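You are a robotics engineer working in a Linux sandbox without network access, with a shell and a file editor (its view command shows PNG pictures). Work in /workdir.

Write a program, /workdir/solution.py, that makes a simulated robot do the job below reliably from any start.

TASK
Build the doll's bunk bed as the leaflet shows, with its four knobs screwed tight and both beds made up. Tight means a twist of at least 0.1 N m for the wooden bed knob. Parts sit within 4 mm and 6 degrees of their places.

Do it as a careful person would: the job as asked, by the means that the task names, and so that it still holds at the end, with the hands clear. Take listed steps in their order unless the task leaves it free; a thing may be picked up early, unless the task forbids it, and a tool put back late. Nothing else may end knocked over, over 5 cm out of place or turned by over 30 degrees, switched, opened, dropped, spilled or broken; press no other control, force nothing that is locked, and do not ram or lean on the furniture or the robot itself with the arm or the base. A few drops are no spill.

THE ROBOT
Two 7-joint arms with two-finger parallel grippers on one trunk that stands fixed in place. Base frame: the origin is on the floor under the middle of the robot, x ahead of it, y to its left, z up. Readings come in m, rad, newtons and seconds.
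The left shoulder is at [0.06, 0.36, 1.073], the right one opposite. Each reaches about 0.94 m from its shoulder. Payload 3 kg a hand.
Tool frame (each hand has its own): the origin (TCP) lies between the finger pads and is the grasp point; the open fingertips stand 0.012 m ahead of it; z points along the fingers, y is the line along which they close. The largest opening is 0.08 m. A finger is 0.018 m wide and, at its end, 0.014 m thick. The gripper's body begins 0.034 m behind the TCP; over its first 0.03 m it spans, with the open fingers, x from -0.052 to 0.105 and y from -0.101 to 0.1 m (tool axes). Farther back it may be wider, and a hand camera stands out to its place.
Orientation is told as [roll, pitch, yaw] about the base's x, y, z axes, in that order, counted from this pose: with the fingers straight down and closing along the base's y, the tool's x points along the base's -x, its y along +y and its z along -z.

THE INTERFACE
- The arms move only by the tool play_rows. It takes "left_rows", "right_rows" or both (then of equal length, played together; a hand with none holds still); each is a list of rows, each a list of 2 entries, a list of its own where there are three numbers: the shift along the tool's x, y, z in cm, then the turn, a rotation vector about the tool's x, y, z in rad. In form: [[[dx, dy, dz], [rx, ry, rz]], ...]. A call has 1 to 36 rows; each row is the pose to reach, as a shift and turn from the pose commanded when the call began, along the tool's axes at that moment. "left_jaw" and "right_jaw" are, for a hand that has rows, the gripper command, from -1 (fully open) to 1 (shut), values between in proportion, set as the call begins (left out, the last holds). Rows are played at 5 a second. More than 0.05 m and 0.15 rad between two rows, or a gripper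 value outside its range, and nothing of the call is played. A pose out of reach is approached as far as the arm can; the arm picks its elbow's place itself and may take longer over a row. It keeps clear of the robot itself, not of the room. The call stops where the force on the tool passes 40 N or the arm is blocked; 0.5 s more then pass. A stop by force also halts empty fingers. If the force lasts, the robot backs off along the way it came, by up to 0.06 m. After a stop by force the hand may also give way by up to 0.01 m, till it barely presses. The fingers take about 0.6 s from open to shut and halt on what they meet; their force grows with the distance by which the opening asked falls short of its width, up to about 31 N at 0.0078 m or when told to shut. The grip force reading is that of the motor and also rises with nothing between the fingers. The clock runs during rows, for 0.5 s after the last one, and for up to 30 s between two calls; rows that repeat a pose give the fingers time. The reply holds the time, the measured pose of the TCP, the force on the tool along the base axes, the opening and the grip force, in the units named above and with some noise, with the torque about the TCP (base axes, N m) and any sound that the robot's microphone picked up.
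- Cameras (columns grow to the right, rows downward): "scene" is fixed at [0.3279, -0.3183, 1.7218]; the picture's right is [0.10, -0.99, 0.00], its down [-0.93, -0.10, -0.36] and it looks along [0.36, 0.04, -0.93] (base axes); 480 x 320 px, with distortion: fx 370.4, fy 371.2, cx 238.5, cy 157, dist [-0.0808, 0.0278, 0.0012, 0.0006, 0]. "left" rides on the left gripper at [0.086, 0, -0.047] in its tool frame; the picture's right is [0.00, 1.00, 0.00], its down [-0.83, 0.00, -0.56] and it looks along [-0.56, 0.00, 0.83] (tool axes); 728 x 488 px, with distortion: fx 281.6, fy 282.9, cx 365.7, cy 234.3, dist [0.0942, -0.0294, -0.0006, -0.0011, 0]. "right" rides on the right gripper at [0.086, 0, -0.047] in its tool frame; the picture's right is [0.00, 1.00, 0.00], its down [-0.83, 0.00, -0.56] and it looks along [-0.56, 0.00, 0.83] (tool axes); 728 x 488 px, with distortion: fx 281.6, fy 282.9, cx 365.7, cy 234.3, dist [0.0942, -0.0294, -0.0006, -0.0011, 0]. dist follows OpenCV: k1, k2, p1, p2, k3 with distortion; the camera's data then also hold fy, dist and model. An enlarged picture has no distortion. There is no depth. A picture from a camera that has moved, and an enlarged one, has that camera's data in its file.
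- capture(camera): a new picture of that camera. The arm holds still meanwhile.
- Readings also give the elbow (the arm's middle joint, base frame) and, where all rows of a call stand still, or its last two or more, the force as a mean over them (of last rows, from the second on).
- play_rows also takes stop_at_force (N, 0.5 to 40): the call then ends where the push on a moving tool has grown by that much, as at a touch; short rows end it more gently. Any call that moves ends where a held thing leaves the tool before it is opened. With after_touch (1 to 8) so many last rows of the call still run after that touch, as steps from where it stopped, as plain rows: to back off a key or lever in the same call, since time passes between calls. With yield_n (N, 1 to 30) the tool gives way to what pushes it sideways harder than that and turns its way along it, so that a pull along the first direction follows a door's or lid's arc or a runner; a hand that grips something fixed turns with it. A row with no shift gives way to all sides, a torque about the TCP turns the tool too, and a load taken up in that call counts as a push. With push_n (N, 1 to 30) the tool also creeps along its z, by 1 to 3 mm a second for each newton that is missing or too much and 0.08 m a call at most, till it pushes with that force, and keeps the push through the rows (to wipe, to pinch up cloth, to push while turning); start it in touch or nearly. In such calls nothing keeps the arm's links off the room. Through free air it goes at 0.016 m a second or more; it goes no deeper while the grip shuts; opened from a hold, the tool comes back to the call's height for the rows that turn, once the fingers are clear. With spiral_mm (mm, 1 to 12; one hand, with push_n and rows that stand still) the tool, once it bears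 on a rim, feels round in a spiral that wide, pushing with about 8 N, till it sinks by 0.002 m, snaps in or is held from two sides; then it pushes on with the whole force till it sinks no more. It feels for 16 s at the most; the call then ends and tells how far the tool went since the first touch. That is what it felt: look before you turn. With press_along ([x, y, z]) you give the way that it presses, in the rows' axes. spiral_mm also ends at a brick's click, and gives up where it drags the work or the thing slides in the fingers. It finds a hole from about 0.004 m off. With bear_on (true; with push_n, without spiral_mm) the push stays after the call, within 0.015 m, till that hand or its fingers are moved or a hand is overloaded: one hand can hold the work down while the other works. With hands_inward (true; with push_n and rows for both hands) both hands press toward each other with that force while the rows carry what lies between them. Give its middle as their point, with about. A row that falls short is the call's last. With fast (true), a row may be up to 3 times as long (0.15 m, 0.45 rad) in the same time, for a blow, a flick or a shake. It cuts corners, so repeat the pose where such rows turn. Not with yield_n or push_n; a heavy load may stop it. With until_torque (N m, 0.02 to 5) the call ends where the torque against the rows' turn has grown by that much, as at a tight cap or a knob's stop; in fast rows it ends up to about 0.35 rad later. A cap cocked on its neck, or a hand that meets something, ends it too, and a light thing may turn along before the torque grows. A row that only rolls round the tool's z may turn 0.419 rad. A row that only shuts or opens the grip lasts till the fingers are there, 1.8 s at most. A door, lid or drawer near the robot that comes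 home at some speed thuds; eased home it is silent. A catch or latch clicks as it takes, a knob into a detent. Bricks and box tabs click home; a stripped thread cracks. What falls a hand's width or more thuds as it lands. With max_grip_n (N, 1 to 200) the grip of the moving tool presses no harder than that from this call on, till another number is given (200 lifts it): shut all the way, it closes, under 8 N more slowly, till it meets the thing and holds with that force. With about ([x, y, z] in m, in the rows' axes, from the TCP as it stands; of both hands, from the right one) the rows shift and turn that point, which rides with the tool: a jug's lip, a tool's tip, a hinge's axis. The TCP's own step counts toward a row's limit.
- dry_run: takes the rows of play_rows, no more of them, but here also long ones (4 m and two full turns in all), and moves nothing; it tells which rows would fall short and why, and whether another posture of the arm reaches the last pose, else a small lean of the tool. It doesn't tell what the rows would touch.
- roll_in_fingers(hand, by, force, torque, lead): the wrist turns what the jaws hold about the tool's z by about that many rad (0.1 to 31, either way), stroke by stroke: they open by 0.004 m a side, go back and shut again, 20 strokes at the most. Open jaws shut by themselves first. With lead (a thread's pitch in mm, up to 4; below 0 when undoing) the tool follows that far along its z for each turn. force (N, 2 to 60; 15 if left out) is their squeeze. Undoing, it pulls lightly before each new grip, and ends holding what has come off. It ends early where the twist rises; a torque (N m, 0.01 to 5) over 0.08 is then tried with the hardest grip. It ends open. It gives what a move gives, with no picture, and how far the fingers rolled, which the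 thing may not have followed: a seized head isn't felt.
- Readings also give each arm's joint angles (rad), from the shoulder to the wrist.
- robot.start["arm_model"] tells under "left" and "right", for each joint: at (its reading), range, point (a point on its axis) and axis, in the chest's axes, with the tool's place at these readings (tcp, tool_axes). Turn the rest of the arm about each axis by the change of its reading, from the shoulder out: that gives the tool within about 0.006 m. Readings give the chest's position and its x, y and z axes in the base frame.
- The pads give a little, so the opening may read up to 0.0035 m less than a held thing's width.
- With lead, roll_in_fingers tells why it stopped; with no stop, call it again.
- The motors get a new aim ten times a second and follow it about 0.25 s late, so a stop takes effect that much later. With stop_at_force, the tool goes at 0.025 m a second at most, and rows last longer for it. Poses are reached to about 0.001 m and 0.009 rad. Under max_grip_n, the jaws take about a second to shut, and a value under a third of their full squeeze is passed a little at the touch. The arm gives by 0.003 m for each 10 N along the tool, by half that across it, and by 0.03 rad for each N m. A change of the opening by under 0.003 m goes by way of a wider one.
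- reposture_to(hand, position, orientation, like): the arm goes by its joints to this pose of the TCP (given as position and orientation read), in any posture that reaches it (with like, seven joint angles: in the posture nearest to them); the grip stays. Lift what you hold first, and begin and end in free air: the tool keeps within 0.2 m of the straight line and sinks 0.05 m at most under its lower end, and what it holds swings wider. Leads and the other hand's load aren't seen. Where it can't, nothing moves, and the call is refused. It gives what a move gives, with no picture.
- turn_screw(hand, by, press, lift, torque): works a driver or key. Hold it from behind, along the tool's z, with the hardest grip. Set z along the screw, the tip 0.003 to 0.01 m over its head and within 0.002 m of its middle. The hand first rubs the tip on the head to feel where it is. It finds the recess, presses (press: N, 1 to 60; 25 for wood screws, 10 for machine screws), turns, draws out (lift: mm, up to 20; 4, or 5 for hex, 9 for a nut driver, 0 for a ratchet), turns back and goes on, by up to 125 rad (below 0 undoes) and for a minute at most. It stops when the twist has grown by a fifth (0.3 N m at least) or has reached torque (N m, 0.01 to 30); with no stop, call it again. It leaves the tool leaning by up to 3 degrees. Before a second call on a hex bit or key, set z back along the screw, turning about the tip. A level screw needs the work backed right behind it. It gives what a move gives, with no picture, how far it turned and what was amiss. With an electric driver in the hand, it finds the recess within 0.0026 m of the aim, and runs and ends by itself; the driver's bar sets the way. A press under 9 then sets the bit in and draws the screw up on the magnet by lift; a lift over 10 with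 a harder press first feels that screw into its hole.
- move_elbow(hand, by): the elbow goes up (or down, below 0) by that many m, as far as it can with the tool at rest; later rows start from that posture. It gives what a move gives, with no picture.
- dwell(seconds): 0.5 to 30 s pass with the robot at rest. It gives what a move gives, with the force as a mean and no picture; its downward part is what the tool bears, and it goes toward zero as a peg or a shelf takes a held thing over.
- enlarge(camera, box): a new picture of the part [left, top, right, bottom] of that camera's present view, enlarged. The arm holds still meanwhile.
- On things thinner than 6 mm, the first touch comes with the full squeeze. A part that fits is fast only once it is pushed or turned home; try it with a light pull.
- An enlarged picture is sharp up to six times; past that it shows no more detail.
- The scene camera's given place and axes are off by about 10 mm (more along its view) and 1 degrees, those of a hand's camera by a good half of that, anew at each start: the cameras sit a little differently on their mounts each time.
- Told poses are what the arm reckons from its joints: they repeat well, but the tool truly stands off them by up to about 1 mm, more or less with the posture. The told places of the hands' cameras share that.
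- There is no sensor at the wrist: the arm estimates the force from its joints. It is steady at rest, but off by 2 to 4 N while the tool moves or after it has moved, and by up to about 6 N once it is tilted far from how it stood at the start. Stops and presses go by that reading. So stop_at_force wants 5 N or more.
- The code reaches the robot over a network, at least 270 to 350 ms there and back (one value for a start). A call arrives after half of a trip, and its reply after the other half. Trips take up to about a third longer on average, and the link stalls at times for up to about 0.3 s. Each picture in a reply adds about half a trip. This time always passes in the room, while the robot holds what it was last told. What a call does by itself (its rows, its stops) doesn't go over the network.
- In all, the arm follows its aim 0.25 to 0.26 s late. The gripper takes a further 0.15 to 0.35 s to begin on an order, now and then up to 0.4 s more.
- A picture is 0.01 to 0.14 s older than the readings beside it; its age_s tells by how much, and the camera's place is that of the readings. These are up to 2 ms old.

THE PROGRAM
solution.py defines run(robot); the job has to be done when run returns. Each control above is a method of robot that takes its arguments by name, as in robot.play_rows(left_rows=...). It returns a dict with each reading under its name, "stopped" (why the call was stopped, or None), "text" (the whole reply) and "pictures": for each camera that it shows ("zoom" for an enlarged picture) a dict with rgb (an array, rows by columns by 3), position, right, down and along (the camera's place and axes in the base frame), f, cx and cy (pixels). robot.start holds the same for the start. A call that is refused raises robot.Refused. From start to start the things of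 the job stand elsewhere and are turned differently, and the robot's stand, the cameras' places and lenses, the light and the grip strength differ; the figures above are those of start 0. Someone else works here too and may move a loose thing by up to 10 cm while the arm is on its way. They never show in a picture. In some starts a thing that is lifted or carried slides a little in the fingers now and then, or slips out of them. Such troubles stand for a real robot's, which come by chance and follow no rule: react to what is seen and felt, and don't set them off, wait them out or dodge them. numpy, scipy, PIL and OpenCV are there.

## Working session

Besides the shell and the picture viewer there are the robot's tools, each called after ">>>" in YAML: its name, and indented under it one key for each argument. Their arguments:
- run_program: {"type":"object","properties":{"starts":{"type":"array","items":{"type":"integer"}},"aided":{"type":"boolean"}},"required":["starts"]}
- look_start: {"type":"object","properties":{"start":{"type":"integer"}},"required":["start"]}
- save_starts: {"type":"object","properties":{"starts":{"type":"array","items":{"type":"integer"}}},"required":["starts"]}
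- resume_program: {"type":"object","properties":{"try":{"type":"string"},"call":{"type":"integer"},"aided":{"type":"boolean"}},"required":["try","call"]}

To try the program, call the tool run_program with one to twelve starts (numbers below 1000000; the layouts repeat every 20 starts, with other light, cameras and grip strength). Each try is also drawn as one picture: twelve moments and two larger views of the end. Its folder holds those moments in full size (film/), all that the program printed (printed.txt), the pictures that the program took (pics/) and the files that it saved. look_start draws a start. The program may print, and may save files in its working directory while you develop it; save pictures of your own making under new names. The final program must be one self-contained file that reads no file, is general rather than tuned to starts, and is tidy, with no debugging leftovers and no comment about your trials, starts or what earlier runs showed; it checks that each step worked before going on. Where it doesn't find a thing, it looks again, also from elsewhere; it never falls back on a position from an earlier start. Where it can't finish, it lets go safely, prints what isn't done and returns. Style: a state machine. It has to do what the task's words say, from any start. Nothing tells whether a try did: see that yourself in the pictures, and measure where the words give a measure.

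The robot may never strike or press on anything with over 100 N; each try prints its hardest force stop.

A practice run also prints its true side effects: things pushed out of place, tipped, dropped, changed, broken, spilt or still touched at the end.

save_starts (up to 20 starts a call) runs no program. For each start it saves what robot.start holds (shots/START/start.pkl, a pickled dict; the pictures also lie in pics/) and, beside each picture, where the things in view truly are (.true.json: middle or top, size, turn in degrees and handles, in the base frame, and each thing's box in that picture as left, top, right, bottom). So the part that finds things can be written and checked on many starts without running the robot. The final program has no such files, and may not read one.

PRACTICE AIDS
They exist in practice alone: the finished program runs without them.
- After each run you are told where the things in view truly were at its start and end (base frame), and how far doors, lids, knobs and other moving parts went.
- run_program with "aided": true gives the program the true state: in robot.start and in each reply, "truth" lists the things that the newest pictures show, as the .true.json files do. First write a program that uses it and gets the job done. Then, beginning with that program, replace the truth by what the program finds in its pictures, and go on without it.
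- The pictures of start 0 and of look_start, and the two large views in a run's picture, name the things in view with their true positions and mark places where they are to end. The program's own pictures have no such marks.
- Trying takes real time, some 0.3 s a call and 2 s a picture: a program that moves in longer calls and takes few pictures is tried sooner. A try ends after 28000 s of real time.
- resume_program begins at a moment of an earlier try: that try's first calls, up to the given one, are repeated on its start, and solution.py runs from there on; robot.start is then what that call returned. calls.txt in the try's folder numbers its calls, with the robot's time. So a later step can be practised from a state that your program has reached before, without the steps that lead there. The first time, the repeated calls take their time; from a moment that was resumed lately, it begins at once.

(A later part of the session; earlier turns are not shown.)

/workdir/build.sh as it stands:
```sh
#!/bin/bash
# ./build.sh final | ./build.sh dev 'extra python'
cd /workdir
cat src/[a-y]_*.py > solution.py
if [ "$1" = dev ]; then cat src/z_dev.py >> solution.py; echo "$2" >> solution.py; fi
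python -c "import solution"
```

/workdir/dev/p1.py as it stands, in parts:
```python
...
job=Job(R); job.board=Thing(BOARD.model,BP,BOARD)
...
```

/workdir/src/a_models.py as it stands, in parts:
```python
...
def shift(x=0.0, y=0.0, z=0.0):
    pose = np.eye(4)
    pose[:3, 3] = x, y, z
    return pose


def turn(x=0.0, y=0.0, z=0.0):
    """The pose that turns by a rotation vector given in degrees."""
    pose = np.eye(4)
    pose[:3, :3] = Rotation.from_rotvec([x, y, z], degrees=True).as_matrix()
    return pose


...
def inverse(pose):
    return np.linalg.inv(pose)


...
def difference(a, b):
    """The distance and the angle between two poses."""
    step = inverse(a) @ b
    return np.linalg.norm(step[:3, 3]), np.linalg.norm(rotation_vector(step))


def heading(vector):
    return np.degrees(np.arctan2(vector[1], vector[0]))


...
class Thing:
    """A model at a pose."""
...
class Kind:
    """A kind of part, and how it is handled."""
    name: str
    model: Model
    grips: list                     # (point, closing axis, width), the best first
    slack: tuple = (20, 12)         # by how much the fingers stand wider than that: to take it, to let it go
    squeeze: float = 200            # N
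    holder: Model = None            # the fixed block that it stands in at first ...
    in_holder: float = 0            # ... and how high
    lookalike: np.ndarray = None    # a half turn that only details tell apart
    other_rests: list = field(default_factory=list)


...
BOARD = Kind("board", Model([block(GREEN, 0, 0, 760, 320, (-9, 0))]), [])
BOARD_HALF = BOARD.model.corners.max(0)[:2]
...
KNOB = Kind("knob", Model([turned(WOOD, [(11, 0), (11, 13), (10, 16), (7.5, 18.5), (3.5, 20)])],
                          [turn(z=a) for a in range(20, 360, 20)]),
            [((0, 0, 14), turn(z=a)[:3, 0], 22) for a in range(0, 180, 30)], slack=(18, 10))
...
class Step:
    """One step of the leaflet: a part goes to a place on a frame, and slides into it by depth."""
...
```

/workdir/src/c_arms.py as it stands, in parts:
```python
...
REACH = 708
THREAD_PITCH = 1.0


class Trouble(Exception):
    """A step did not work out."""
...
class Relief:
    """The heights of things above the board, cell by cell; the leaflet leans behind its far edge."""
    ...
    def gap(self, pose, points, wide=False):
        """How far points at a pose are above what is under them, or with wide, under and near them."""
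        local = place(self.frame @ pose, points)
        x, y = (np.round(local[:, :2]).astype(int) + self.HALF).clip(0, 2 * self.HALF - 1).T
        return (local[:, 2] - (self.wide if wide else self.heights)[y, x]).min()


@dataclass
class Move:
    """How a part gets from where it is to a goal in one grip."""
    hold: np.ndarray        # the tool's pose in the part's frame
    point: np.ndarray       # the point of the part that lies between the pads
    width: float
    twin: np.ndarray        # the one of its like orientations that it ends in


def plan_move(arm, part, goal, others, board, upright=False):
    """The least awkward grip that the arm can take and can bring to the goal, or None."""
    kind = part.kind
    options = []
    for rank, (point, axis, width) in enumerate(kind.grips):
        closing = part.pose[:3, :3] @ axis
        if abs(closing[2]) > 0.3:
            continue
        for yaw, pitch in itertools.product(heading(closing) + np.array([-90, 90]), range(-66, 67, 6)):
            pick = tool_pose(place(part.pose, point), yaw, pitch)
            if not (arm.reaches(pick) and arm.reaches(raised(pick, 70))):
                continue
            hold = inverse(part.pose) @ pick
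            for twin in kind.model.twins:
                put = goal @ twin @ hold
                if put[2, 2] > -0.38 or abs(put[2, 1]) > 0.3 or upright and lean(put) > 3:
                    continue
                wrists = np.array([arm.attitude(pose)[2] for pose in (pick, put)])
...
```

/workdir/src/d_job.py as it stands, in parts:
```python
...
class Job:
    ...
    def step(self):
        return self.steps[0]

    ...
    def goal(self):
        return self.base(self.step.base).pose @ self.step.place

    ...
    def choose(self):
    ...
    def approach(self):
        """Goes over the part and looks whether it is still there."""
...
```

```bash
cd /workdir; cat src/d_job.py; cat src/z_dev.py; cat dev/p1.py; cat dev/t.py
```

```text
# ---------------------------------------------------------------- the job

STROKE = 2 * WRIST_RANGE
STROKE_SINK = THREAD_PITCH * STROKE / 360
FREE_STROKES = 5
KNOB_OPENING = 32
KNOB_SEAT = 16
TIGHT = 0.22
MOST_TRIES = 7


class Job:
    """The state machine: each state is a method that does one thing and returns the next state."""

    def __init__(self, robot):
        readings = dict(robot.start)
        self.left, self.right = Arm(robot, "left", readings), Arm(robot, "right", readings)
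        self.first_pictures = list(robot.start["pictures"].values())
        self.board = None
        self.holders, self.loose, self.built = [], [], []
        self.steps = list(LEAFLET)
        self.slack_knobs = []
        self.part = None        # the part of the present step
        self.move = None        # the plan for it
        self.grip = None        # its pose in the tool frame while it is held
        self.tries = 0

    def run(self):
        state = self.find_board
        while state:
            try:
                state = state()
            except Trouble as trouble:
                print(f"{state.__name__}: {trouble}")
                self.tries += 1
                state = None if state == self.give_up else self.recover if self.tries < MOST_TRIES else self.give_up

    # -- what is known

    @property
    def standing(self):
        """Everything on the board."""
        return self.holders + self.built + self.loose

    @property
    def scene(self):
        return [self.board, *self.standing] + ([self.part] if self.grip is not None else [])

    @property
    def step(self):
        return self.steps[0]

    def base(self, kind):
        return next(thing for thing in [self.board, *self.built] if thing.kind is kind)

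    @property
    def goal(self):
        return self.base(self.step.base).pose @ self.step.place

    def along_board(self, pose):
        """Of a pose and its half turn, the one whose front is the board's front."""
        return pose if pose[:3, 0] @ self.board.pose[:3, 0] > 0 else pose @ turn(z=180)

    # -- moving about

    def travel(self, arm, goal, gap=15, opening=None):
        """Goes up, across and down to the goal, or to as near above it as leaves a gap to everything."""
        points = hand_points(max(arm.opening, opening or 0))
        if self.grip is not None and arm is self.right:
            points = np.vstack([points, place(self.grip, self.part.model.points)])
        relief, start = Relief(self.board, self.standing), arm.pose
        end = raised(goal, max(0, gap - relief.gap(goal, points, wide=True)))
        height = max(pose[2, 3] + 15 - relief.gap(pose, points, wide=True) for pose in [start, *arm.path(start, end, 15)])
        arm.move(*(raised(pose, max(0, height - pose[2, 3])) for pose in (start, end)), end, opening=opening)

    def rise(self, arm, gap=25):
        self.travel(arm, arm.pose, gap)

    def park(self, arm):
        home = tool_pose(arm.shoulder + (290, 90 * arm.outward, 30), 0)
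        arm.move(raised(arm.pose, max(0, home[2, 3] - 40 - arm.pose[2, 3])), home)

    def look_from(self, target, distance, yaw, slope):
        """A picture of a point of the board, with the heading counted from the board's length."""
        pose = self.board.pose
        self.travel(self.right, looking_at(place(pose, target), distance, heading(pose[:3, 0]) + yaw, slope))
        return self.look()

    def look(self):
        if self.grip is not None:
            self.part.pose = self.right.pose @ self.grip
        return self.right.look()

    def overview(self):
        places = sorted((-230, 0, 190), key=lambda x: np.linalg.norm(place(self.board.pose, (x, 0, 0))
                                                                     - self.right.pose[:3, 3]))
        return [self.look_from((x, 40, 0), 390, 90, 72) for x in sorted(places, reverse=bool(places[0] > 0))]

    # -- keeping track of things

    def follow_bed(self, views, frame, about):
        """Fits one frame of the bed, most exactly near a point, and moves the rest of the bed with it."""
        before = frame.pose
        support = fit(views, self.scene, [frame], (4, 4, 1, 0, 0, 2), pivot=shift(*about))
        change, frame.pose = frame.pose @ inverse(before), before
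        if support > 0.45:
            self.move_bed(change)
        return support

    def move_bed(self, change):
        for thing in self.built:
            thing.pose = change @ thing.pose

    def find_bed(self, views):
        frame = self.built[0]
        rest = [thing for thing in self.scene if thing not in self.built]
        model = merged(self.built, frame.pose)
        plan = Plan(views, self.board.pose, BOARD_HALF - 40, [self.part] if self.grip is not None else [])
        facing = heading((inverse(self.board.pose) @ frame.pose)[:3, 0])
        _, support, pose = best_match(views, rest, model, plan, headings=(facing - 90, facing + 90))
        if support < 0.5:
            raise Trouble("the bed is not to be seen")
        self.move_bed(pose @ inverse(frame.pose))

    def follow_part(self, views, part):
        """Fits a loose part about where it was, whichever way round it is."""
        with_holder = [part, part.holder] if part.holder else [part]
        support = fit(views, self.scene, with_holder, (5, 5, 0, 0, 0, 5), reach=4)
        if part.kind.lookalike is not None:
            others = [thing for thing in self.scene if thing is not part]
            rivals = [Thing(part.model, pose) for pose in (part.pose, part.pose @ part.kind.lookalike)]
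            same, turned_round = (fit(views, others, [rival], (1, 1, 0, 0, 0, 1), reach=1.5) for rival in rivals)
            if turned_round > same + 0.015:
                part.pose = rivals[1].pose
                support = fit(views, self.scene, with_holder, (3, 3, 0, 0, 0, 3))
        return support

    def find_part(self, views, kind, plan):
        """Adds the best match for a part of this kind to the loose parts; returns whether there was one."""
        headings = (0, 360 / len(kind.model.twins))
        part, quality = Thing(kind.model, np.eye(4), kind), 0
        if kind.holder and sum(h.model is kind.holder for h in self.holders) < sum(s.kind is kind for s in LEAFLET):
            pair = merged([Thing(kind.holder, np.eye(4)), Thing(kind.model, shift(z=kind.in_holder))], np.eye(4))
            quality, _, pose = best_match(views, self.scene, pair, plan, headings=headings)
            part.pose, part.holder = raised(pose, kind.in_holder), Thing(kind.holder, pose)
        for rest in [np.eye(4), *kind.other_rests]:
            if quality < (0.35 if part.holder else 0.6):
                better, _, pose = best_match(views, self.scene, kind.model, plan, rest,
                                             headings if rest[2, 2] == 1 else (0, 360))
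                if better > quality:
                    quality, part.pose, part.holder = better, pose, None
        if quality < 0.33:
            return False
        self.loose.append(part)
        self.holders += [part.holder] if part.holder else []
        self.follow_part(views, part)
        return True

    def missing(self, kind):
        wanted = sum(step.kind is kind and step.base is not BOARD for step in self.steps)
        return wanted - sum(thing.kind is kind for thing in self.scene if thing not in self.built)

    def take_stock(self, views):
        """Checks the bed and each loose part in views of the whole board, and seeks those that are not in place."""
        if self.follow_bed(views, self.built[0], self.built[0].pose[:3, 3]) < 0.65:
            self.find_bed(views)
        for part in list(self.loose):
            if self.follow_part(views, part) < (0.5 if part.holder else 0.7):
                self.loose.remove(part)
        for kind in (UPPER_FRAME, MATTRESS, BLUE_PILLOW, PURPLE_PILLOW, GUARD_RAIL, POST, LADDER, KNOB):
            while self.missing(kind) > 0:
                if not self.find_part(views, kind, Plan(views, self.board.pose, BOARD_HALF, self.scene[1:])):
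                    break

    def follow_held(self, views):
        """Fits the held part in the fingers: they keep it from shifting or turning across the pads."""
        tool = self.right.pose
        pivot = shift(*place(self.part.pose, self.move.point)) @ shift(*-tool[:3, 3]) @ tool
        support = fit(views, self.scene, [self.part], (1, 0.6, 1, 0.3, 1, 0.5), reach=2, pivot=pivot)
        self.grip = inverse(tool) @ self.part.pose
        return support

    def still_held(self):
        if self.right.opening < self.move.width - 3.5:
            self.grip = None
            raise Trouble(f"the {self.part.kind.name} slipped out of the fingers")

    # -- states: getting to know the board

    def find_board(self):
        self.park(self.left)
        views = [View(picture) for picture in self.first_pictures]
        for yaw in (None, -30, 30, 0):
            if yaw is not None:
                self.right.move(tool_pose(self.right.shoulder + (380, 100, 60), yaw, 10))
                views += [self.right.look(), View(self.right.call("capture", camera="scene")["pictures"]["scene"])]
            score, pose = search_board(views)
            if score > 0.6:
                self.board = Thing(BOARD.model, pose, BOARD)
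                return self.calibrate_camera
        raise Trouble("the green board is not to be seen")

    def calibrate_camera(self):
        """Finds how the camera sits on the hand, from the lower frame as seen from several sides."""
        views = self.overview()
        for reach in (30, 10):
            fit(views, [], [self.board], (50, 50, 50, 0, 0, 10), reach)
        plan = Plan(views, self.board.pose, BOARD_HALF - 40)
        _, support, pose = best_match(views, [self.board], LOWER_FRAME.model, plan, headings=(-90, 90),
                                      freedom=(20, 20, 5, 0, 0, 10))
        if support < 0.4:
            raise Trouble("the lower frame is not to be seen")
        frame = Thing(LOWER_FRAME.model, pose, LOWER_FRAME)
        middle = place(inverse(self.board.pose) @ pose, (0, 0, 30))
        close = [self.right.zoom(self.look_from(middle, 245, yaw, slope), frame.corners)
                 for yaw, slope in ((150, 60), (90, 75), (10, 56))]
        sightings = []
        for view in views + close:
            _, support, seen = best_match([view], [self.board], frame.model, Plan([view], pose, (16, 16)),
                                          headings=(-4, 4), freedom=(20, 20, 20, 2, 2, 5))
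            if support > 0.65:
                sightings.append((view, seen))
        if len(sightings) < 5:
            raise Trouble("the lower frame does not show clearly")
        correction, frame.pose, error = calibrate(sightings, pose)
        if error > 0.6:
            raise Trouble("the views of the lower frame do not agree")
        self.right.correction = correction
        for view in views:
            view.pose = view.told @ correction
        self.board.pose[2, 3] = frame.pose[2, 3]
        fit(views, [], [self.board], ON_A_LEVEL, 6)
        self.built = [frame]
        self.take_stock(views)
        return self.choose

    def survey(self):
        """Looks over the whole board, and if the next part does not show, from more sides."""
        views = self.overview()
        self.take_stock(views)
        for target, yaw in (((-150, 60, 0), 20), ((0, 90, 0), 120), ((150, 60, 0), 160)):
            if self.grip is not None or any(part.kind is self.step.kind for part in self.loose):
                return self.choose if self.grip is None else self.carry
            views.append(self.look_from(target, 330, yaw, 80))
            self.take_stock(views)
        if any(part.kind is self.step.kind for part in self.loose):
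            return self.choose
        raise Trouble(f"no {self.step.kind.name} is to be seen")

    # -- states: putting a part in its place

    def choose(self):
        if self.slack_knobs and self.step.kind is not KNOB:
            return self.tighten_knobs
        if not self.steps:
            return self.finish
        parts = [part for part in self.loose if part.kind is self.step.kind]
        if not parts:
            return self.survey
        for self.part in sorted(parts, key=lambda part: difference(part.pose, self.built[0].pose)[0]):
            others = [thing for thing in self.standing if thing is not self.part]
            self.move = plan_move(self.right, self.part, self.goal, others, self.board,
                                  upright=self.step.kind is KNOB and self.step.base is not BOARD)
            if self.move:
                return self.approach
        raise Trouble(f"there is no way to take the {self.step.kind.name}")

    def approach(self):
        """Goes over the part and looks whether it is still there."""
        part, expected = self.part, self.part.pose
        self.travel(self.right, part.pose @ self.move.hold, 28, self.move.width + part.kind.slack[0])
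        views = [self.look()]
        if self.follow_part(views, part) < (0.55 if part.holder else 0.7):
            self.loose.remove(part)
            raise Trouble(f"the {part.kind.name} is not where it was")
        distance, angle = difference(expected, part.pose)
        return self.grasp if distance < 6 and angle < 6 else self.choose

    def grasp(self):
        arm, part = self.right, self.part
        pick = part.pose @ self.move.hold
        arm.move(raised(pick, arm.pose[2, 3] - pick[2, 3] - 10))
        if arm.feel_to(pick, 8) and difference(arm.pose, pick)[0] > 3:
            raise Trouble(f"the fingers met something over the {part.kind.name}")
        arm.set_fingers(0, max_grip_n=part.kind.squeeze)
        if abs(arm.opening - self.move.width + 0.7) > 2.5:
            arm.set_fingers(self.move.width + part.kind.slack[0])
            raise Trouble(f"the fingers missed the {part.kind.name}")
        grip = inverse(arm.pose) @ part.pose
        self.grip = shift(y=-place(grip, self.move.point)[1]) @ grip
        self.loose.remove(part)
        part.holder = None
        arm.move(raised(arm.pose, 30), stride=10)
        return self.carry

    def put_pose(self, height=0.0):
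        """The tool's pose that has the held part at its goal, or some height above it."""
        return raised(self.goal @ self.move.twin @ inverse(self.grip), height)

    def carry(self):
        self.still_held()
        over = self.put_pose(self.step.depth + 6)
        if self.step.kind is LADDER and self.step.base is not BOARD:
            over = shift(*-35 * self.goal[:3, 1]) @ over
        self.travel(self.right, over, gap=8)
        return self.align

    def align(self):
        """Brings the part just over its place, by looking at both in the same picture."""
        arm = self.right
        for _ in range(4):
            self.still_held()
            views = [self.look()]
            if self.step.base is not BOARD and self.follow_bed(views, self.base(self.step.base), self.goal[:3, 3]) < 0.4:
                return self.survey
< truncated lines 318-355 >
...part.pose = raised(part.pose, -FREE_STROKES * STROKE_SINK)
        (self.loose if self.step.base is BOARD else self.built).append(part)
        self.rise(arm)
        return self.check

    def check(self):
        """Looks whether the part sits as it should."""
        part, step = self.part, self.step
        if step.base is BOARD:
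            self.steps.pop(0)
            return self.choose
        views = [self.look()]
        self.follow_bed(views, self.base(step.base), part.pose[:3, 3])
        expected = part.pose
        support = fit(views, self.scene, [part], (1, 1, 2, 1, 1, 3) if step.pegged or part.kind is KNOB else ON_A_LEVEL)
        distance, angle = difference(expected, part.pose)
        if support < 0.45 or distance > 3 or angle > 4:
            self.built.remove(part)
            self.loose.append(part)
            raise Trouble(f"the {part.kind.name} does not sit right")
        if step.pegged or part.kind is KNOB:
            part.pose = expected
        if part.kind is KNOB:
            self.slack_knobs.append((part, step))
        self.steps.pop(0)
        self.tries = 0
        return self.choose

    # -- states: tightening

    def hold_bed(self, arm, end):
        """Presses on the rail at the head end (-1) or the foot end (1), leaning away from the other hand."""
        frame = self.base(UPPER_FRAME)
        touch = frame.pose @ tool_pose((81.6 * end, 0, 29), 90 + 90 * end, -20)
        self.travel(arm, touch, 10, opening=0)
        if not arm.feel_to(raised(touch, -6)) or difference(arm.pose, touch)[0] > 5:
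            raise Trouble(f"the {arm.side} hand does not feel the bed")
        arm.press(10, rows=6, bear_on=True)

    def tighten(self, arm, knob, step):
        """Turns a knob till the twist rises, pressing on it so that its post does not turn along."""
        frame = self.base(UPPER_FRAME)
        seat = place(frame.pose, (*step.place[:2, 3], KNOB_SEAT))
        grip = arm.upright(seat + (0, 0, 15.5), WRIST_RANGE)
        self.travel(arm, grip, 10, KNOB_OPENING + 6)
        if arm is self.right:
            self.follow_bed([self.look()], frame, seat)
            seat = place(frame.pose, (*step.place[:2, 3], KNOB_SEAT))
            grip = arm.upright(seat + (0, 0, 15.5), WRIST_RANGE)
            arm.move(raised(grip, arm.pose[2, 3] - grip[2, 3] - 4))
        if arm.feel_to(grip, 8) and difference(arm.pose, grip)[0] > 3:
            raise Trouble("the fingers met something over a knob")
        for stroke in range(7):
            arm.set_fingers(0, max_grip_n=200)
            if abs(arm.opening - 21.3) > 2.5:
                raise Trouble("the fingers missed a knob")
            arm.roll(-4, stride=2.1)
            arm.play([(0, 0, 3, 0, 0, 0)])
            stopped = arm.roll(STROKE - 5, STROKE_SINK, stride=14, until_torque=TIGHT)
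            arm.set_fingers(KNOB_OPENING)
            if stopped or stroke > 3:
                arm.move(arm.upright(grip[:3, 3], arm.attitude(arm.pose)[2]))
                reply = arm.call("roll_in_fingers", hand=arm.side, by=1.5, force=30, torque=TIGHT)
                if "rose to the torque" in (reply["stopped"] or ""):
                    knob.pose = shift(*seat)
                    return
            arm.roll(arm.attitude(arm.pose)[2] - WRIST_RANGE)
            arm.move(grip)
        raise Trouble("a knob does not get tight")

    def tighten_knobs(self):
        """One hand keeps the bed from turning while the other tightens the two knobs at the far end."""
        for worker, helper, end in ((self.right, self.left, 1), (self.left, self.right, -1)):
            knobs = [(knob, step) for knob, step in self.slack_knobs if step.place[0, 3] * end > 0]
            if knobs:
                self.travel(worker, worker.upright(place(self.base(UPPER_FRAME).pose, (130 * end, 0, 70)), 90))
                self.hold_bed(helper, -end)
            for knob, step in knobs:
                self.tighten(worker, knob, step)
                self.slack_knobs.remove((knob, step))
                self.rise(worker)
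            self.rise(helper)
        self.park(self.left)
        self.tries = 0
        return self.choose

    # -- states: trouble, and the end

    def recover(self):
        if not self.built:
            return self.find_board
        if self.grip is not None:
            self.still_held()
            self.rise(self.right)
            return self.carry
        for arm in (self.left, self.right):
            if arm.opening > 2:
                arm.set_fingers(min(arm.opening + 8, 80))
            self.rise(arm)
        self.park(self.left)
        return self.survey

    def give_up(self):
        print("Not done:", ", ".join([step.kind.name for step in self.steps if step.base is not BOARD]
                                     + ["tightening a knob"] * len(self.slack_knobs)))
        for arm in (self.left, self.right):
            self.park(arm)

    def finish(self):
        self.park(self.right)
        print("The bunk bed is built.")


def run(robot):
    Job(robot).run()


# ======================================================== development only
import pickle, time, os, sys, traceback
np.set_printoptions(precision=1, suppress=True, linewidth=220)
KINDS={k.name:k for k in (BOARD,LOWER_FRAME,UPPER_FRAME,MATTRESS,BLUE_PILLOW,PURPLE_PILLOW,POST,KNOB,LADDER,GUARD_RAIL)}
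BP=shift(647,-222.5,729)@turn(z=-45)
def rel(p,base=None):
    q=inverse(BP if base is None else base)@p; return np.r_[q[:3,3],rotation_vector(q)]
LOG=open('log.txt','w'); DEV={'n':0,'job':None,'pic':0,'fit':0,'truth':None}
def log(*a): print(*a,file=LOG,flush=True)
def pack(t): 
    if t is None: return None
    name=t.kind.name if t.kind else next(('H',k.name) for k in KINDS.values() if k.holder is t.model)
    return (name,t.pose)
def pstep(s): return LEAFLET.index(s) if s in LEAFLET else (s.kind.name,s.place)
def ustep(s): return LEAFLET[s] if isinstance(s,int) else Step(KINDS[s[0]],BOARD,s[1])
def dump(job,state):
    things=[job.board]+job.standing+([job.part] if job.part and job.part not in job.standing else [])
    ix=lambda t: None if t is None else things.index(t)
    d=dict(state=state,things=[pack(t) for t in things],holder=[ix(t.holder) if t else None for t in things],holders=[ix(t) for t in job.holders],loose=[ix(t) for t in job.loose],built=[ix(t) for t in job.built],
       part=ix(job.part),steps=[pstep(s) for s in job.steps],slack=[(ix(k),pstep(s)) for k,s in job.slack_knobs],grip=job.grip,move=None if job.move is None else dict(job.move.__dict__),
       corr=job.right.correction,gains=job.right.gains,readings={k:v for k,v in job.right.readings.items() if k not in('pictures','truth')},tries=job.tries,n=DEV['n'],extra={k:v for k,v in job.__dict__.items() if isinstance(v,(int,float,bool,str))})
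    return d
def restore(job,d):
    T=[Thing(KINDS[n[1]].holder,p) if isinstance(n,tuple) else Thing(KINDS[n].model,p,KINDS[n]) for n,p in d['things']]
    for t,h in zip(T,d['holder']): t.holder=None if h is None else T[h]
    job.board=T[0]; job.holders,job.loose,job.built=([T[i] for i in d[k]] for k in('holders','loose','built'))
    job.part=None if d['part'] is None else T[d['part']]; job.steps=[ustep(s) for s in d['steps']]; job.slack_knobs=[(T[k],ustep(s)) for k,s in d['slack']]
    job.grip=d['grip']; job.move=None if d['move'] is None else Move(**d['move']); job.right.correction=d['corr']; job.right.gains=d['gains']; job.__dict__.update(d['extra']); DEV['n']=d['n']
_call=Arm.call
def call(self,control,**a):
    DEV['n']+=1
    try: r=_call(self,control,**a)
    except Trouble as e: log('   REFUSED',e); raise
    if 'truth' in r and control in('capture',): DEV['truth']=r['truth']
    if control not in('capture','enlarge'):
        ex=[l[:150] for l in r['text'].split('\n') if not l.startswith(('left_','right_','chest','t:','right joints','left joints','stopped')) and l.strip()]
        rows=a.get(self.side+'_rows',[])
        log(f"   #{DEV['n']} t={r.get('t')} {self.side[0]} {control if control!='play_rows' else len(rows)}",{k:(round(v,2) if isinstance(v,float) else v) for k,v in a.items() if not k.endswith('rows') and k!='press_along'},rel(self.pose)[:3],'wr',round(self.attitude(self.pose)[2]),'q7',r[self.side+'_joint angles'][6],'w',round(self.opening,1),'F',r[self.side+'_ft_force'],'Tz',r[self.side+'_torque'][2],(r['stopped'] or '')[:130],ex or '')
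    return r
Arm.call=call
_view=Arm.view
def view(self,picture):
    v=_view(self,picture); v.n=DEV['n']; v.raw=picture; v.tool=self.pose; v.opening=self.opening
    pickle.dump(dict(pic={**picture,'rgb':cv2.imencode('.png',picture['rgb'])[1]},tool=self.pose,opening=self.opening,truth=DEV['truth']),open(f'v{v.n:03d}.pkl','wb'))
    return v
Arm.view=view
_fit=fit
def fit(views,scene,things,*a,**k):
    p0=things[0].pose; s=_fit(views,scene,things,*a,**k)
    if things[0].kind:
        who=sys._getframe(1).f_code.co_name; t=things[0]; job=DEV['job']
        log(f'      fit {who} {t.kind.name} v{[v.n for v in views]} sup {s:.2f}',rel(t.pose),'moved',rel(t.pose,p0))
        if len(views)<3:
            for v in views:
                im=getattr(v,'drawn',None)
                if im is None: im=v.drawn=np.ascontiguousarray(v.rgb.clip(0,255).astype(np.uint8))
                o=outline(v,scene+[x for x in things if x not in scene],things)
                if len(o[0]):
                    off,tr=match_edges(v,*o,0.4)
                    for p,d,w in zip(v.project(o[0])[0],off,tr):
                        cv2.circle(im,tuple(np.round(p*16).astype(int)),12,(0,255,0) if w>0.2 and abs(d)<1.5 else (255,255,0) if w>0.2 else (255,0,0),-1,cv2.LINE_AA,4)
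                cv2.imwrite(f'v{v.n:03d}.jpg',im[::-1,::-1,::-1])
    return s
_bm=best_match
def best_match(views,scene,model,plan,*a,**k):
    r=_bm(views,scene,model,plan,*a,**k)
    log('      match',next((x.name for x in KINDS.values() if x.model is model),'composite'),round(r[0],2),round(r[1],2),rel(r[2])); return r
_cal=calibrate
def calibrate(*a):
    r=_cal(*a); log('      calibrate',rel(r[0],np.eye(4)),rel(r[1]),round(r[2],2)); return r
RESUME=None; STOP=None
def run(robot):
    start=robot.start
    class R:
        Refused=robot.Refused
        def __getattr__(s,k): return getattr(robot,k)
    r=R(); d=None
    if RESUME and start.get('t',1)>0:
        d=pickle.load(open(RESUME,'rb')); r.start={**d['readings'],**{k:v for k,v in start.items() if k!='pictures'},'pictures':{}}
    job=DEV['job']=Job(r)
    if d: restore(job,d)
    for name in 'find_board calibrate_camera survey choose approach grasp carry align seat run_down release check tighten_knobs recover give_up finish inspect regrip'.split():
        if not hasattr(job,name): continue
        def wrap(f,name):
            def g():
                log(f"== {name} after call {DEV['n']} step {job.steps[0].kind.name if job.steps else None}/{len(job.steps)} cpu {time.process_time():.0f}")
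                if job.built: pickle.dump(dump(job,name),open(f"s{DEV['n']:03d}_{name}.pkl",'wb'))
                if STOP and STOP(job,name): return None
                try: return f()
                except Trouble as e: log('TROUBLE',e); raise
            g.__name__=name; return g
        setattr(job,name,wrap(getattr(job,name),name))
    if d: job.find_board_,job.find_board=job.find_board,getattr(job,d['state'])
    try: job.run()
    except Exception: log(traceback.format_exc()); raise
    print('t',job.right.readings['t'],'calls',DEV['n'],'cpu',round(time.process_time()))
exec(open('/workdir/dev/t.py').read())
st=pickle.load(open('/workdir/shots/0/start.pkl','rb'))
class R: start=st
job=Job(R); job.board=Thing(BOARD.model,BP,BOARD)
def T(k,u,v,z=0): return Thing(k.model,BP@shift(u,v,z),k)
job.built=[T(LOWER_FRAME,0,30)]
job.loose=[T(UPPER_FRAME,260,95),T(MATTRESS,225,-15),T(MATTRESS,225,-110),T(BLUE_PILLOW,352,-15),T(PURPLE_PILLOW,352,-110),T(GUARD_RAIL,-175,-80,2),T(LADDER,-310,-85)]+[T(POST,u,115,2) for u in(-340,-280,-220,-160)]+[T(KNOB,u,45) for u in(-340,-280,-220,-160)]
job.holders=[Thing(t.kind.holder,raised(t.pose,-t.kind.in_holder)) for t in job.loose if t.kind.holder]
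def desc(p):
    l,y,w=job.right.attitude(p); return rel(p)[:3].round(0),'yaw',round(y+45),'lean',round(lean(p)),'wr',round(w)
while job.steps:
    t=time.time()
    try: job.choose()
    except Trouble as e: print(e); job.steps.pop(0); continue
    print(job.step.kind.name,*desc(job.part.pose@job.move.hold),'->',*desc(job.goal@job.move.twin@job.move.hold),round(time.time()-t,1))
    job.part.pose=job.goal@job.move.twin; job.loose.remove(job.part); job.built.append(job.part); job.steps.pop(0)
for x in (-230,0,190): 
    p=looking_at(place(BP,(x,40,0)),390,45,72); print(*desc(p),job.right.reaches(p))
for y,s in ((150, 60), (90, 75), (10, 56)):
    p=looking_at(place(BP,(0,30,30)),245,y-45,s); print(*desc(p),job.right.reaches(p))
import sys,pickle,glob,importlib,os
sys.path.insert(0,'/workdir/dev')
import numpy as np, cv2
np.set_printoptions(precision=2,suppress=True,linewidth=200)
for f in sorted(glob.glob('/workdir/src/[a-y]_*.py')): exec(compile(open(f).read(),f,'exec'))
BP=shift(647,-222.5,729)@turn(z=-45)
def true_scene():
    T=[Thing('board',BOARD,BP),Thing('lower',LOWER_FRAME,BP@shift(0,30)),Thing('upper',UPPER_FRAME,BP@shift(260,95)),
     Thing('ma',MATTRESS,BP@shift(225,-15)),Thing('mb',MATTRESS,BP@shift(225,-110)),Thing('blue',BLUE_PILLOW,BP@shift(351,-15)),Thing('purple',PURPLE_PILLOW,BP@shift(351,-110)),
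     Thing('rail',GUARD_RAIL,BP@shift(-175,-80,2)),Thing('railh',RAIL_HOLDER,BP@shift(-175,-80)),Thing('ladder',LADDER,BP@shift(-310,-85)),Thing('ladderh',LADDER_HOLDER,BP@shift(-310,-85))]
    for u in (-340,-280,-220,-160):
        T+=[Thing('post',POST,BP@shift(u,115,2)),Thing('posth',POST_HOLDER,BP@shift(u,115)),Thing('knob',KNOB,BP@shift(u,45))]
    return T
def loadpic(f): return pickle.load(open(f,'rb'))['pic']
def loadall(f): return pickle.load(open(f,'rb'))
import time
def rel(p,base=None): 
    q=inverse(BP if base is None else base)@p; return np.r_[q[:3,3],rotation_vector(q)]
def draw(v,scene,things,reach=0.4):
    im=np.ascontiguousarray(v.rgb.clip(0,255).astype(np.uint8))
    scene=scene+[t for t in things if t not in scene]
    o=outline(v,scene,things)
    if len(o[0]):
        off,tr=match_edges(v,*o,reach); px=v.project(o[0])[0]
        for p,n,d,t in zip(px,o[1],off,tr):
            c=(0,255,0) if t>0.2 and abs(d)<1.5 else (255,255,0) if t>0.2 else (255,0,0)
            cv2.circle(im,tuple(np.round(p*16).astype(int)),12,c,-1,cv2.LINE_AA,4)
    return im[::-1,::-1,::-1]
def sheet(ims,cols=3,name='m1'):
    ims=[cv2.resize(np.ascontiguousarray(i),(728,488)) for i in ims]
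    while len(ims)%cols: ims.append(ims[0]*0)
    cv2.imwrite(f'/workdir/pics/{name}.png',np.vstack([np.hstack(ims[i:i+cols]) for i in range(0,len(ims),cols)]))
def tool_of(read,hand):
    p=shift(*(1000*np.array(read[hand+'_position']))); p[:3,:3]=Rotation.from_euler('xyz',read[hand+'_orientation']).as_matrix()@np.diag([-1.,1,-1]); return p
```

```bash
cd /workdir; sed -n 305,365p src/d_job.py; python dev/p1.py; ls start0/pics shots/0 runs/013_start0 | head -60
```

```text
        if self.step.kind is LADDER and self.step.base is not BOARD:
            over = shift(*-35 * self.goal[:3, 1]) @ over
        self.travel(self.right, over, gap=8)
        return self.align

    def align(self):
        """Brings the part just over its place, by looking at both in the same picture."""
        arm = self.right
        for _ in range(4):
            self.still_held()
            views = [self.look()]
            if self.step.base is not BOARD and self.follow_bed(views, self.base(self.step.base), self.goal[:3, 3]) < 0.4:
                return self.survey
            self.follow_held(views)
            over = self.put_pose(self.step.depth + 6)
            distance, angle = difference(arm.pose, over)
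            if distance < 5 and angle < 3:
                return self.seat
            height = max(arm.pose[2, 3] - over[2, 3], 0)
            arm.move(raised(over, height), stride=15)
            if height > 2 and arm.feel_to(over, 8):
                raise Trouble(f"the {self.part.kind.name} met something over its place")
        raise Trouble(f"the {self.part.kind.name} does not come to rest over its place")

    def seat(self):
        arm, step = self.right, self.step
        firm = step.pegged or step.kind is KNOB
        arm.follow(arm.path(arm.pose, self.put_pose(step.depth + 3), 2.0)
                   + arm.path(self.put_pose(step.depth + 3), self.put_pose(-3 if firm else 0), 4.0), stop_at_force=6)
        if step.pegged and arm.pose[2, 3] > self.put_pose(2.5)[2, 3]:
            arm.press(9, spiral_mm=3)
        self.still_held()
        if arm.pose[2, 3] > self.put_pose(3)[2, 3]:
            raise Trouble(f"the {step.kind.name} does not go in")
        return self.run_down if step.kind is KNOB and step.base is not BOARD else self.release

    def run_down(self):
        """Screws the knob most of the way down, which takes too little twist to move the bed."""
        arm = self.right
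        arm.roll(arm.attitude(arm.pose)[2] + WRIST_RANGE, STROKE_SINK + 1)
        for _ in range(FREE_STROKES - 1):
            arm.roll(-STROKE, wait=3, opening=KNOB_OPENING)
            arm.roll(STROKE, STROKE_SINK, wait=3, opening=0)
        return self.release

    def release(self):
        arm, part = self.right, self.part
        arm.set_fingers(self.move.width + part.kind.slack[1])
        part.pose, self.grip = self.goal @ self.move.twin, None
        if part.kind is KNOB and self.step.base is not BOARD:
            part.pose = raised(part.pose, -FREE_STROKES * STROKE_SINK)
        (self.loose if self.step.base is BOARD else self.built).append(part)
        self.rise(arm)
        return self.check

    def check(self):
        """Looks whether the part sits as it should."""
        part, step = self.part, self.step
        if step.base is BOARD:
            self.steps.pop(0)
            return self.choose
mattress [225. -15.  23.] yaw 180 lean 0 wr 93 -> [ 0. 30. 44.] yaw 180 lean 0 wr 75 0.1
blue pillow [352. -15.  15.] yaw 180 lean 24 wr 98 -> [-58.  30.  58.] yaw 180 lean 24 wr 71 0.1
post [-160.  115.   87.] yaw 90 lean 0 wr -31 -> [ 89.  68. 110.] yaw 90 lean 0 wr -10 0.4
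post [-220.  115.   87.] yaw 90 lean 0 wr -36 -> [-89.  68. 110.] yaw 90 lean 0 wr -23 0.3
post [-280.  115.   87.] yaw 90 lean 0 wr -42 -> [ 89.  -8. 110.] yaw 90 lean 0 wr -6 0.3
post [-340.  115.   87.] yaw 90 lean 0 wr -47 -> [-89.  -8. 110.] yaw 90 lean 0 wr -21 0.3
upper frame [236.  60.  18.] yaw 180 lean 6 wr 89 -> [-24.  -5. 132.] yaw 180 lean 6 wr 75 0.1
knob [-220.   45.   14.] yaw 180 lean 0 wr 55 -> [-89.  -8. 152.] yaw 260 lean 0 wr 149 1.3
knob [-280.   45.   14.] yaw 180 lean 0 wr 49 -> [-89.  68. 152.] yaw 260 lean 0 wr 147 1.5
knob [-340.   45.   14.] yaw 180 lean 0 wr 43 -> [ 89.  -8. 152.] yaw 240 lean 0 wr 144 1.5
there is no way to take the knob
mattress [ 225. -110.   23.] yaw 180 lean 0 wr 98 -> [ -0.  30. 143.] yaw 180 lean 0 wr 75 0.1
purple pillow [ 352. -110.   15.] yaw 90 lean 0 wr 14 -> [-58.  30. 157.] yaw 90 lean 0 wr -19 0.1
ladder [-325.  -94.  143.] yaw 90 lean 0 wr -46 -> [ 38. -19. 143.] yaw 90 lean 0 wr -9 0.1
guard rail [-175.  -80.   39.] yaw 180 lean 0 wr 63 -> [-24.  -5. 158.] yaw 180 lean 0 wr 75 0.1
[-230.  -11.  302.] yaw 90 lean 16 wr -35 True
[  0. -11. 302.] yaw 90 lean 16 wr -13 True
[190. -11. 302.] yaw 90 lean 16 wr 0 True
[ 35.  10. 189.] yaw 150 lean 4 wr 49 True
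[  0.  32. 194.] yaw 90 lean 19 wr -15 True
[-50.  21. 186.] yaw 10 lean 0 wr -98 True
runs/013_start0:
calls.txt
film
film.png
pics
printed.txt
solution.py

shots/0:
pics
start.pkl

start0/pics:
000_left.json
000_left.png
000_right.json
000_right.png
000_scene.json
000_scene.png
```

View /workdir/start0/pics/000_scene.png

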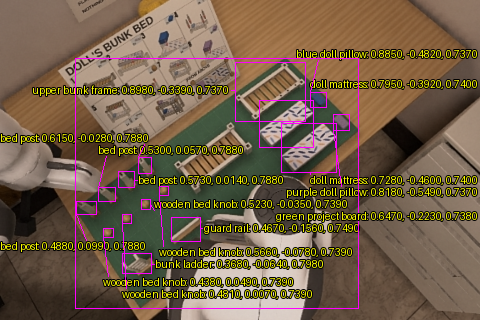

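```bash
cd /workdir; ls -lt pics | head -50; ls runs/003_start0 runs/003_start0/pics runs/004_start0 | head -80
```

```text
total 16152
-rw-r--r-- 1 agent agent 1482891 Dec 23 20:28 m1.png
-rw-r--r-- 1 agent agent 4123464 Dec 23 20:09 m2.png
-rw-r--r-- 1 agent agent 1584529 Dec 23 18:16 g2.png
-rw-r--r-- 1 agent agent  671104 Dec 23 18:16 g.png
-rw-r--r-- 1 agent agent 2074305 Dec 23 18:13 m3.png
-rw-r--r-- 1 agent agent 1606889 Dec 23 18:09 leaf.png
-rw-r--r-- 1 agent agent 2470738 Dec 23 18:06 all1.png
-rw-r--r-- 1 agent agent 2507857 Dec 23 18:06 all0.png
runs/003_start0:
calls.txt
film
film.png
leaf.pkl
leaf.png
leaf0.pkl
leaf0.png
leaf1.pkl
leaf1.png
leaf2.pkl
leaf2.png
leaf3.pkl
leaf3.png
pics
printed.txt
solution.py

runs/003_start0/pics:
000_left.json
000_left.png
000_right.json
000_right.png
000_scene.json
000_scene.png
005_right.json
005_right.png
006_zoom.json
006_zoom.png
007_zoom.json
007_zoom.png
008_zoom.json
008_zoom.png
009_zoom.json
009_zoom.png

runs/004_start0:
calls.txt
film
film.png
ladder.pkl
ladder.png
ladder_0.pkl
ladder_0.png
ladder_1.pkl
ladder_1.png
ladder_2.pkl
ladder_2.png
leaf.pkl
leaf.png
leaf_0.pkl
leaf_0.png
leaf_1.pkl
leaf_1.png
leaf_2.pkl
leaf_2.png
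lower.pkl
lower.png
lower_0.pkl
lower_0.png
lower_1.pkl
lower_1.png
lower_2.pkl
lower_2.png
lowers.pkl
lowers.png
lowers_0.pkl
lowers_0.png
matt.pkl
matt.png
matt_0.pkl
matt_0.png
matt_1.pkl
matt_1.png
pics
posts.pkl
posts.png
posts_0.pkl
posts_0.png
posts_1.pkl
```

View /workdir/pics/leaf.png

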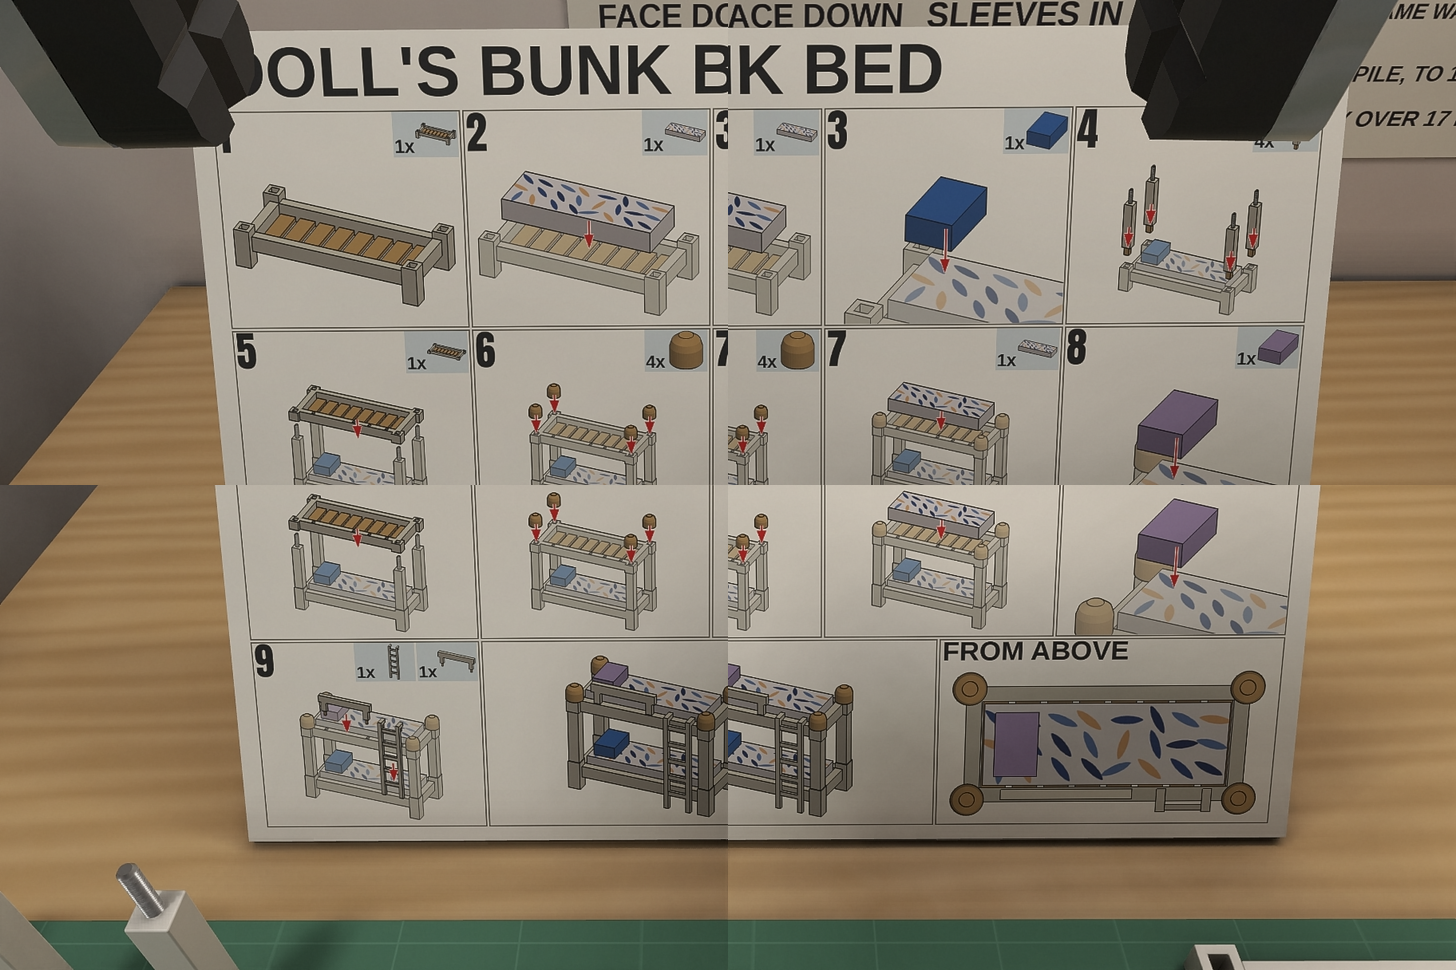

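```bash
cd /workdir; python - <<'E'
import re
p='src/c_arms.py'; s=open(p).read()
s=s.replace('''        return (local[:, 2] - (self.wide if wide else self.heights)[y, x]).min()
''','''        return (local[:, 2] - (self.wide if wide else self.heights)[y, x]).min()

    def free_places(self, count):
        """The places on the board that have the most room about them."""
        room = cv2.distanceTransform((self.heights < 1).astype(np.uint8), cv2.DIST_L2, 3)
        y, x = np.indices(room.shape) - self.HALF[::-1, None, None]
        room = np.minimum(room, 2 * np.minimum(BOARD_HALF[0] - np.abs(x), BOARD_HALF[1] - np.abs(y)))
        for _ in range(count):
            i = np.unravel_index(room.argmax(), room.shape)
            yield room[i], inverse(self.frame) @ shift(x[i], y[i])
            room[np.hypot(x - x[i], y - y[i]) < 70] = 0
''')
s=s.replace('''        for yaw, pitch in itertools.product(heading(closing) + np.array([-90, 90]), range(-66, 67, 6)):
''','''        for yaw, pitch in itertools.product(heading(closing) + np.array([-90, 90]), [0] if upright else PITCHES):
''')
s=s.replace('''THREAD_PITCH = 1.0
''','''PITCHES = range(-66, 67, 6)
THREAD_PITCH = 1.0
''')
s+='''

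def plan_detour(arm, part, goal, others, board, upright):
    """A place on the board to set a part down at, from which one grip brings it to the goal; and the move there."""
    kind = part.kind
    for room, spot in Relief(board, others).free_places(6):
        for rest, angle in itertools.product(kind.rests, range(0, 360 // len(kind.model.twins), 45)):
            aside = Thing(kind.model, spot @ turn(z=angle) @ rest, kind)
            if np.linalg.norm((aside.corners - spot[:3, 3])[:, :2], axis=1).max() + 5 > room:
                continue
            if plan_move(arm, aside, goal, others, board, upright):
                move = plan_move(arm, part, aside.pose, others, board)
                if move:
                    return aside.pose, move
    return None, None
'''
open(p,'w').write(s)
p='src/a_models.py'; s=open(p).read()
s=s.replace('''    other_rests: list = field(default_factory=list)
''','''    rests: list = field(default_factory=lambda: [np.eye(4)])    # the ways in which it can lie on a level
''')
open(p,'w').write(s)
p='src/d_job.py'; s=open(p).read()
s=s.replace("for rest in [np.eye(4), *kind.other_rests]:","for rest in kind.rests:")
old=s[s.index("        for self.part in sorted(parts, key=lambda part: difference"):s.index("    def approach(self)")]
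new='''        parts.sort(key=lambda part: difference(part.pose, self.built[0].pose)[0])
        for detour, self.part in itertools.product((False, True), parts):
            others = [thing for thing in self.standing if thing is not self.part]
            task = self.right, self.part, self.goal, others, self.board, self.step.kind is KNOB
            aside, self.move = plan_detour(*task) if detour else (None, plan_move(*task))
            if self.move:
                if detour:
                    self.steps.insert(0, Step(self.step.kind, BOARD, inverse(self.board.pose) @ aside))
                return self.approach
        raise Trouble(f"there is no way to take the {self.step.kind.name}")

'''
s=s.replace(old,new)
s=s.replace('''    def choose(self):
        if self.slack_knobs''','''    def choose(self):
        self.steps = [step for step in self.steps if step.base is not BOARD]
        if self.slack_knobs''')
s=s.replace('''        if step.base is BOARD:
            self.steps.pop(0)
            return self.choose
''','''        if step.base is BOARD:
            return self.choose
''')
open(p,'w').write(s)
p='dev/p1.py'; s=open(p).read()
s=s.replace("job.part.pose=job.goal@job.move.twin; job.loose.remove(job.part); job.built.append(job.part); job.steps.pop(0)","job.part.pose=job.goal@job.move.twin\n    if job.step.base is not BOARD: job.loose.remove(job.part); job.built.append(job.part)\n    job.steps.pop(0)")
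open(p,'w').write(s)
E
python dev/p1.py; ./build.sh dev 'STOP=lambda job,name: name in ("give_up",) or job.tries>=2'
```

```text
mattress [225. -15.  23.] yaw 180 lean 0 wr 93 -> [ 0. 30. 44.] yaw 180 lean 0 wr 75 0.2
blue pillow [352. -15.  15.] yaw 180 lean 24 wr 98 -> [-58.  30.  58.] yaw 180 lean 24 wr 71 0.1
post [-160.  115.   87.] yaw 90 lean 0 wr -31 -> [ 89.  68. 110.] yaw 90 lean 0 wr -10 0.4
post [-220.  115.   87.] yaw 90 lean 0 wr -36 -> [-89.  68. 110.] yaw 90 lean 0 wr -23 0.4
post [-280.  115.   87.] yaw 90 lean 0 wr -42 -> [ 89.  -8. 110.] yaw 90 lean 0 wr -6 0.4
post [-340.  115.   87.] yaw 90 lean 0 wr -47 -> [-89.  -8. 110.] yaw 90 lean 0 wr -21 0.4
upper frame [236.  60.  18.] yaw 180 lean 6 wr 89 -> [-24.  -5. 132.] yaw 180 lean 6 wr 75 0.1
knob [-220.   45.   14.] yaw 180 lean 0 wr 55 -> [-89.  -8. 152.] yaw 260 lean 0 wr 149 1.6
knob [-280.   45.   14.] yaw 180 lean 0 wr 49 -> [-89.  68. 152.] yaw 260 lean 0 wr 147 1.5
knob [-340.   45.   14.] yaw 180 lean 0 wr 43 -> [ 89.  -8. 152.] yaw 240 lean 0 wr 144 1.6
knob [-160.   45.   14.] yaw 30 lean 18 wr -89 -> [218.  44.  14.] yaw 70 lean 18 wr -21 5.7
knob [218.  44.  14.] yaw 130 lean 0 wr 39 -> [ 89.  68. 152.] yaw 250 lean 0 wr 150 0.1
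mattress [ 225. -110.   23.] yaw 180 lean 0 wr 98 -> [ -0.  30. 143.] yaw 180 lean 0 wr 75 0.1
purple pillow [ 352. -110.   15.] yaw 90 lean 0 wr 14 -> [-58.  30. 157.] yaw 90 lean 0 wr -19 0.1
ladder [-325.  -94.  143.] yaw 90 lean 0 wr -46 -> [ 38. -19. 143.] yaw 90 lean 0 wr -9 0.1
guard rail [-175.  -80.   39.] yaw 180 lean 0 wr 63 -> [-24.  -5. 158.] yaw 180 lean 0 wr 75 0.1
[-230.  -11.  302.] yaw 90 lean 16 wr -35 True
[  0. -11. 302.] yaw 90 lean 16 wr -13 True
[190. -11. 302.] yaw 90 lean 16 wr 0 True
[ 35.  10. 189.] yaw 150 lean 4 wr 49 True
[  0.  32. 194.] yaw 90 lean 19 wr -15 True
[-50.  21. 186.] yaw 10 lean 0 wr -98 True
```

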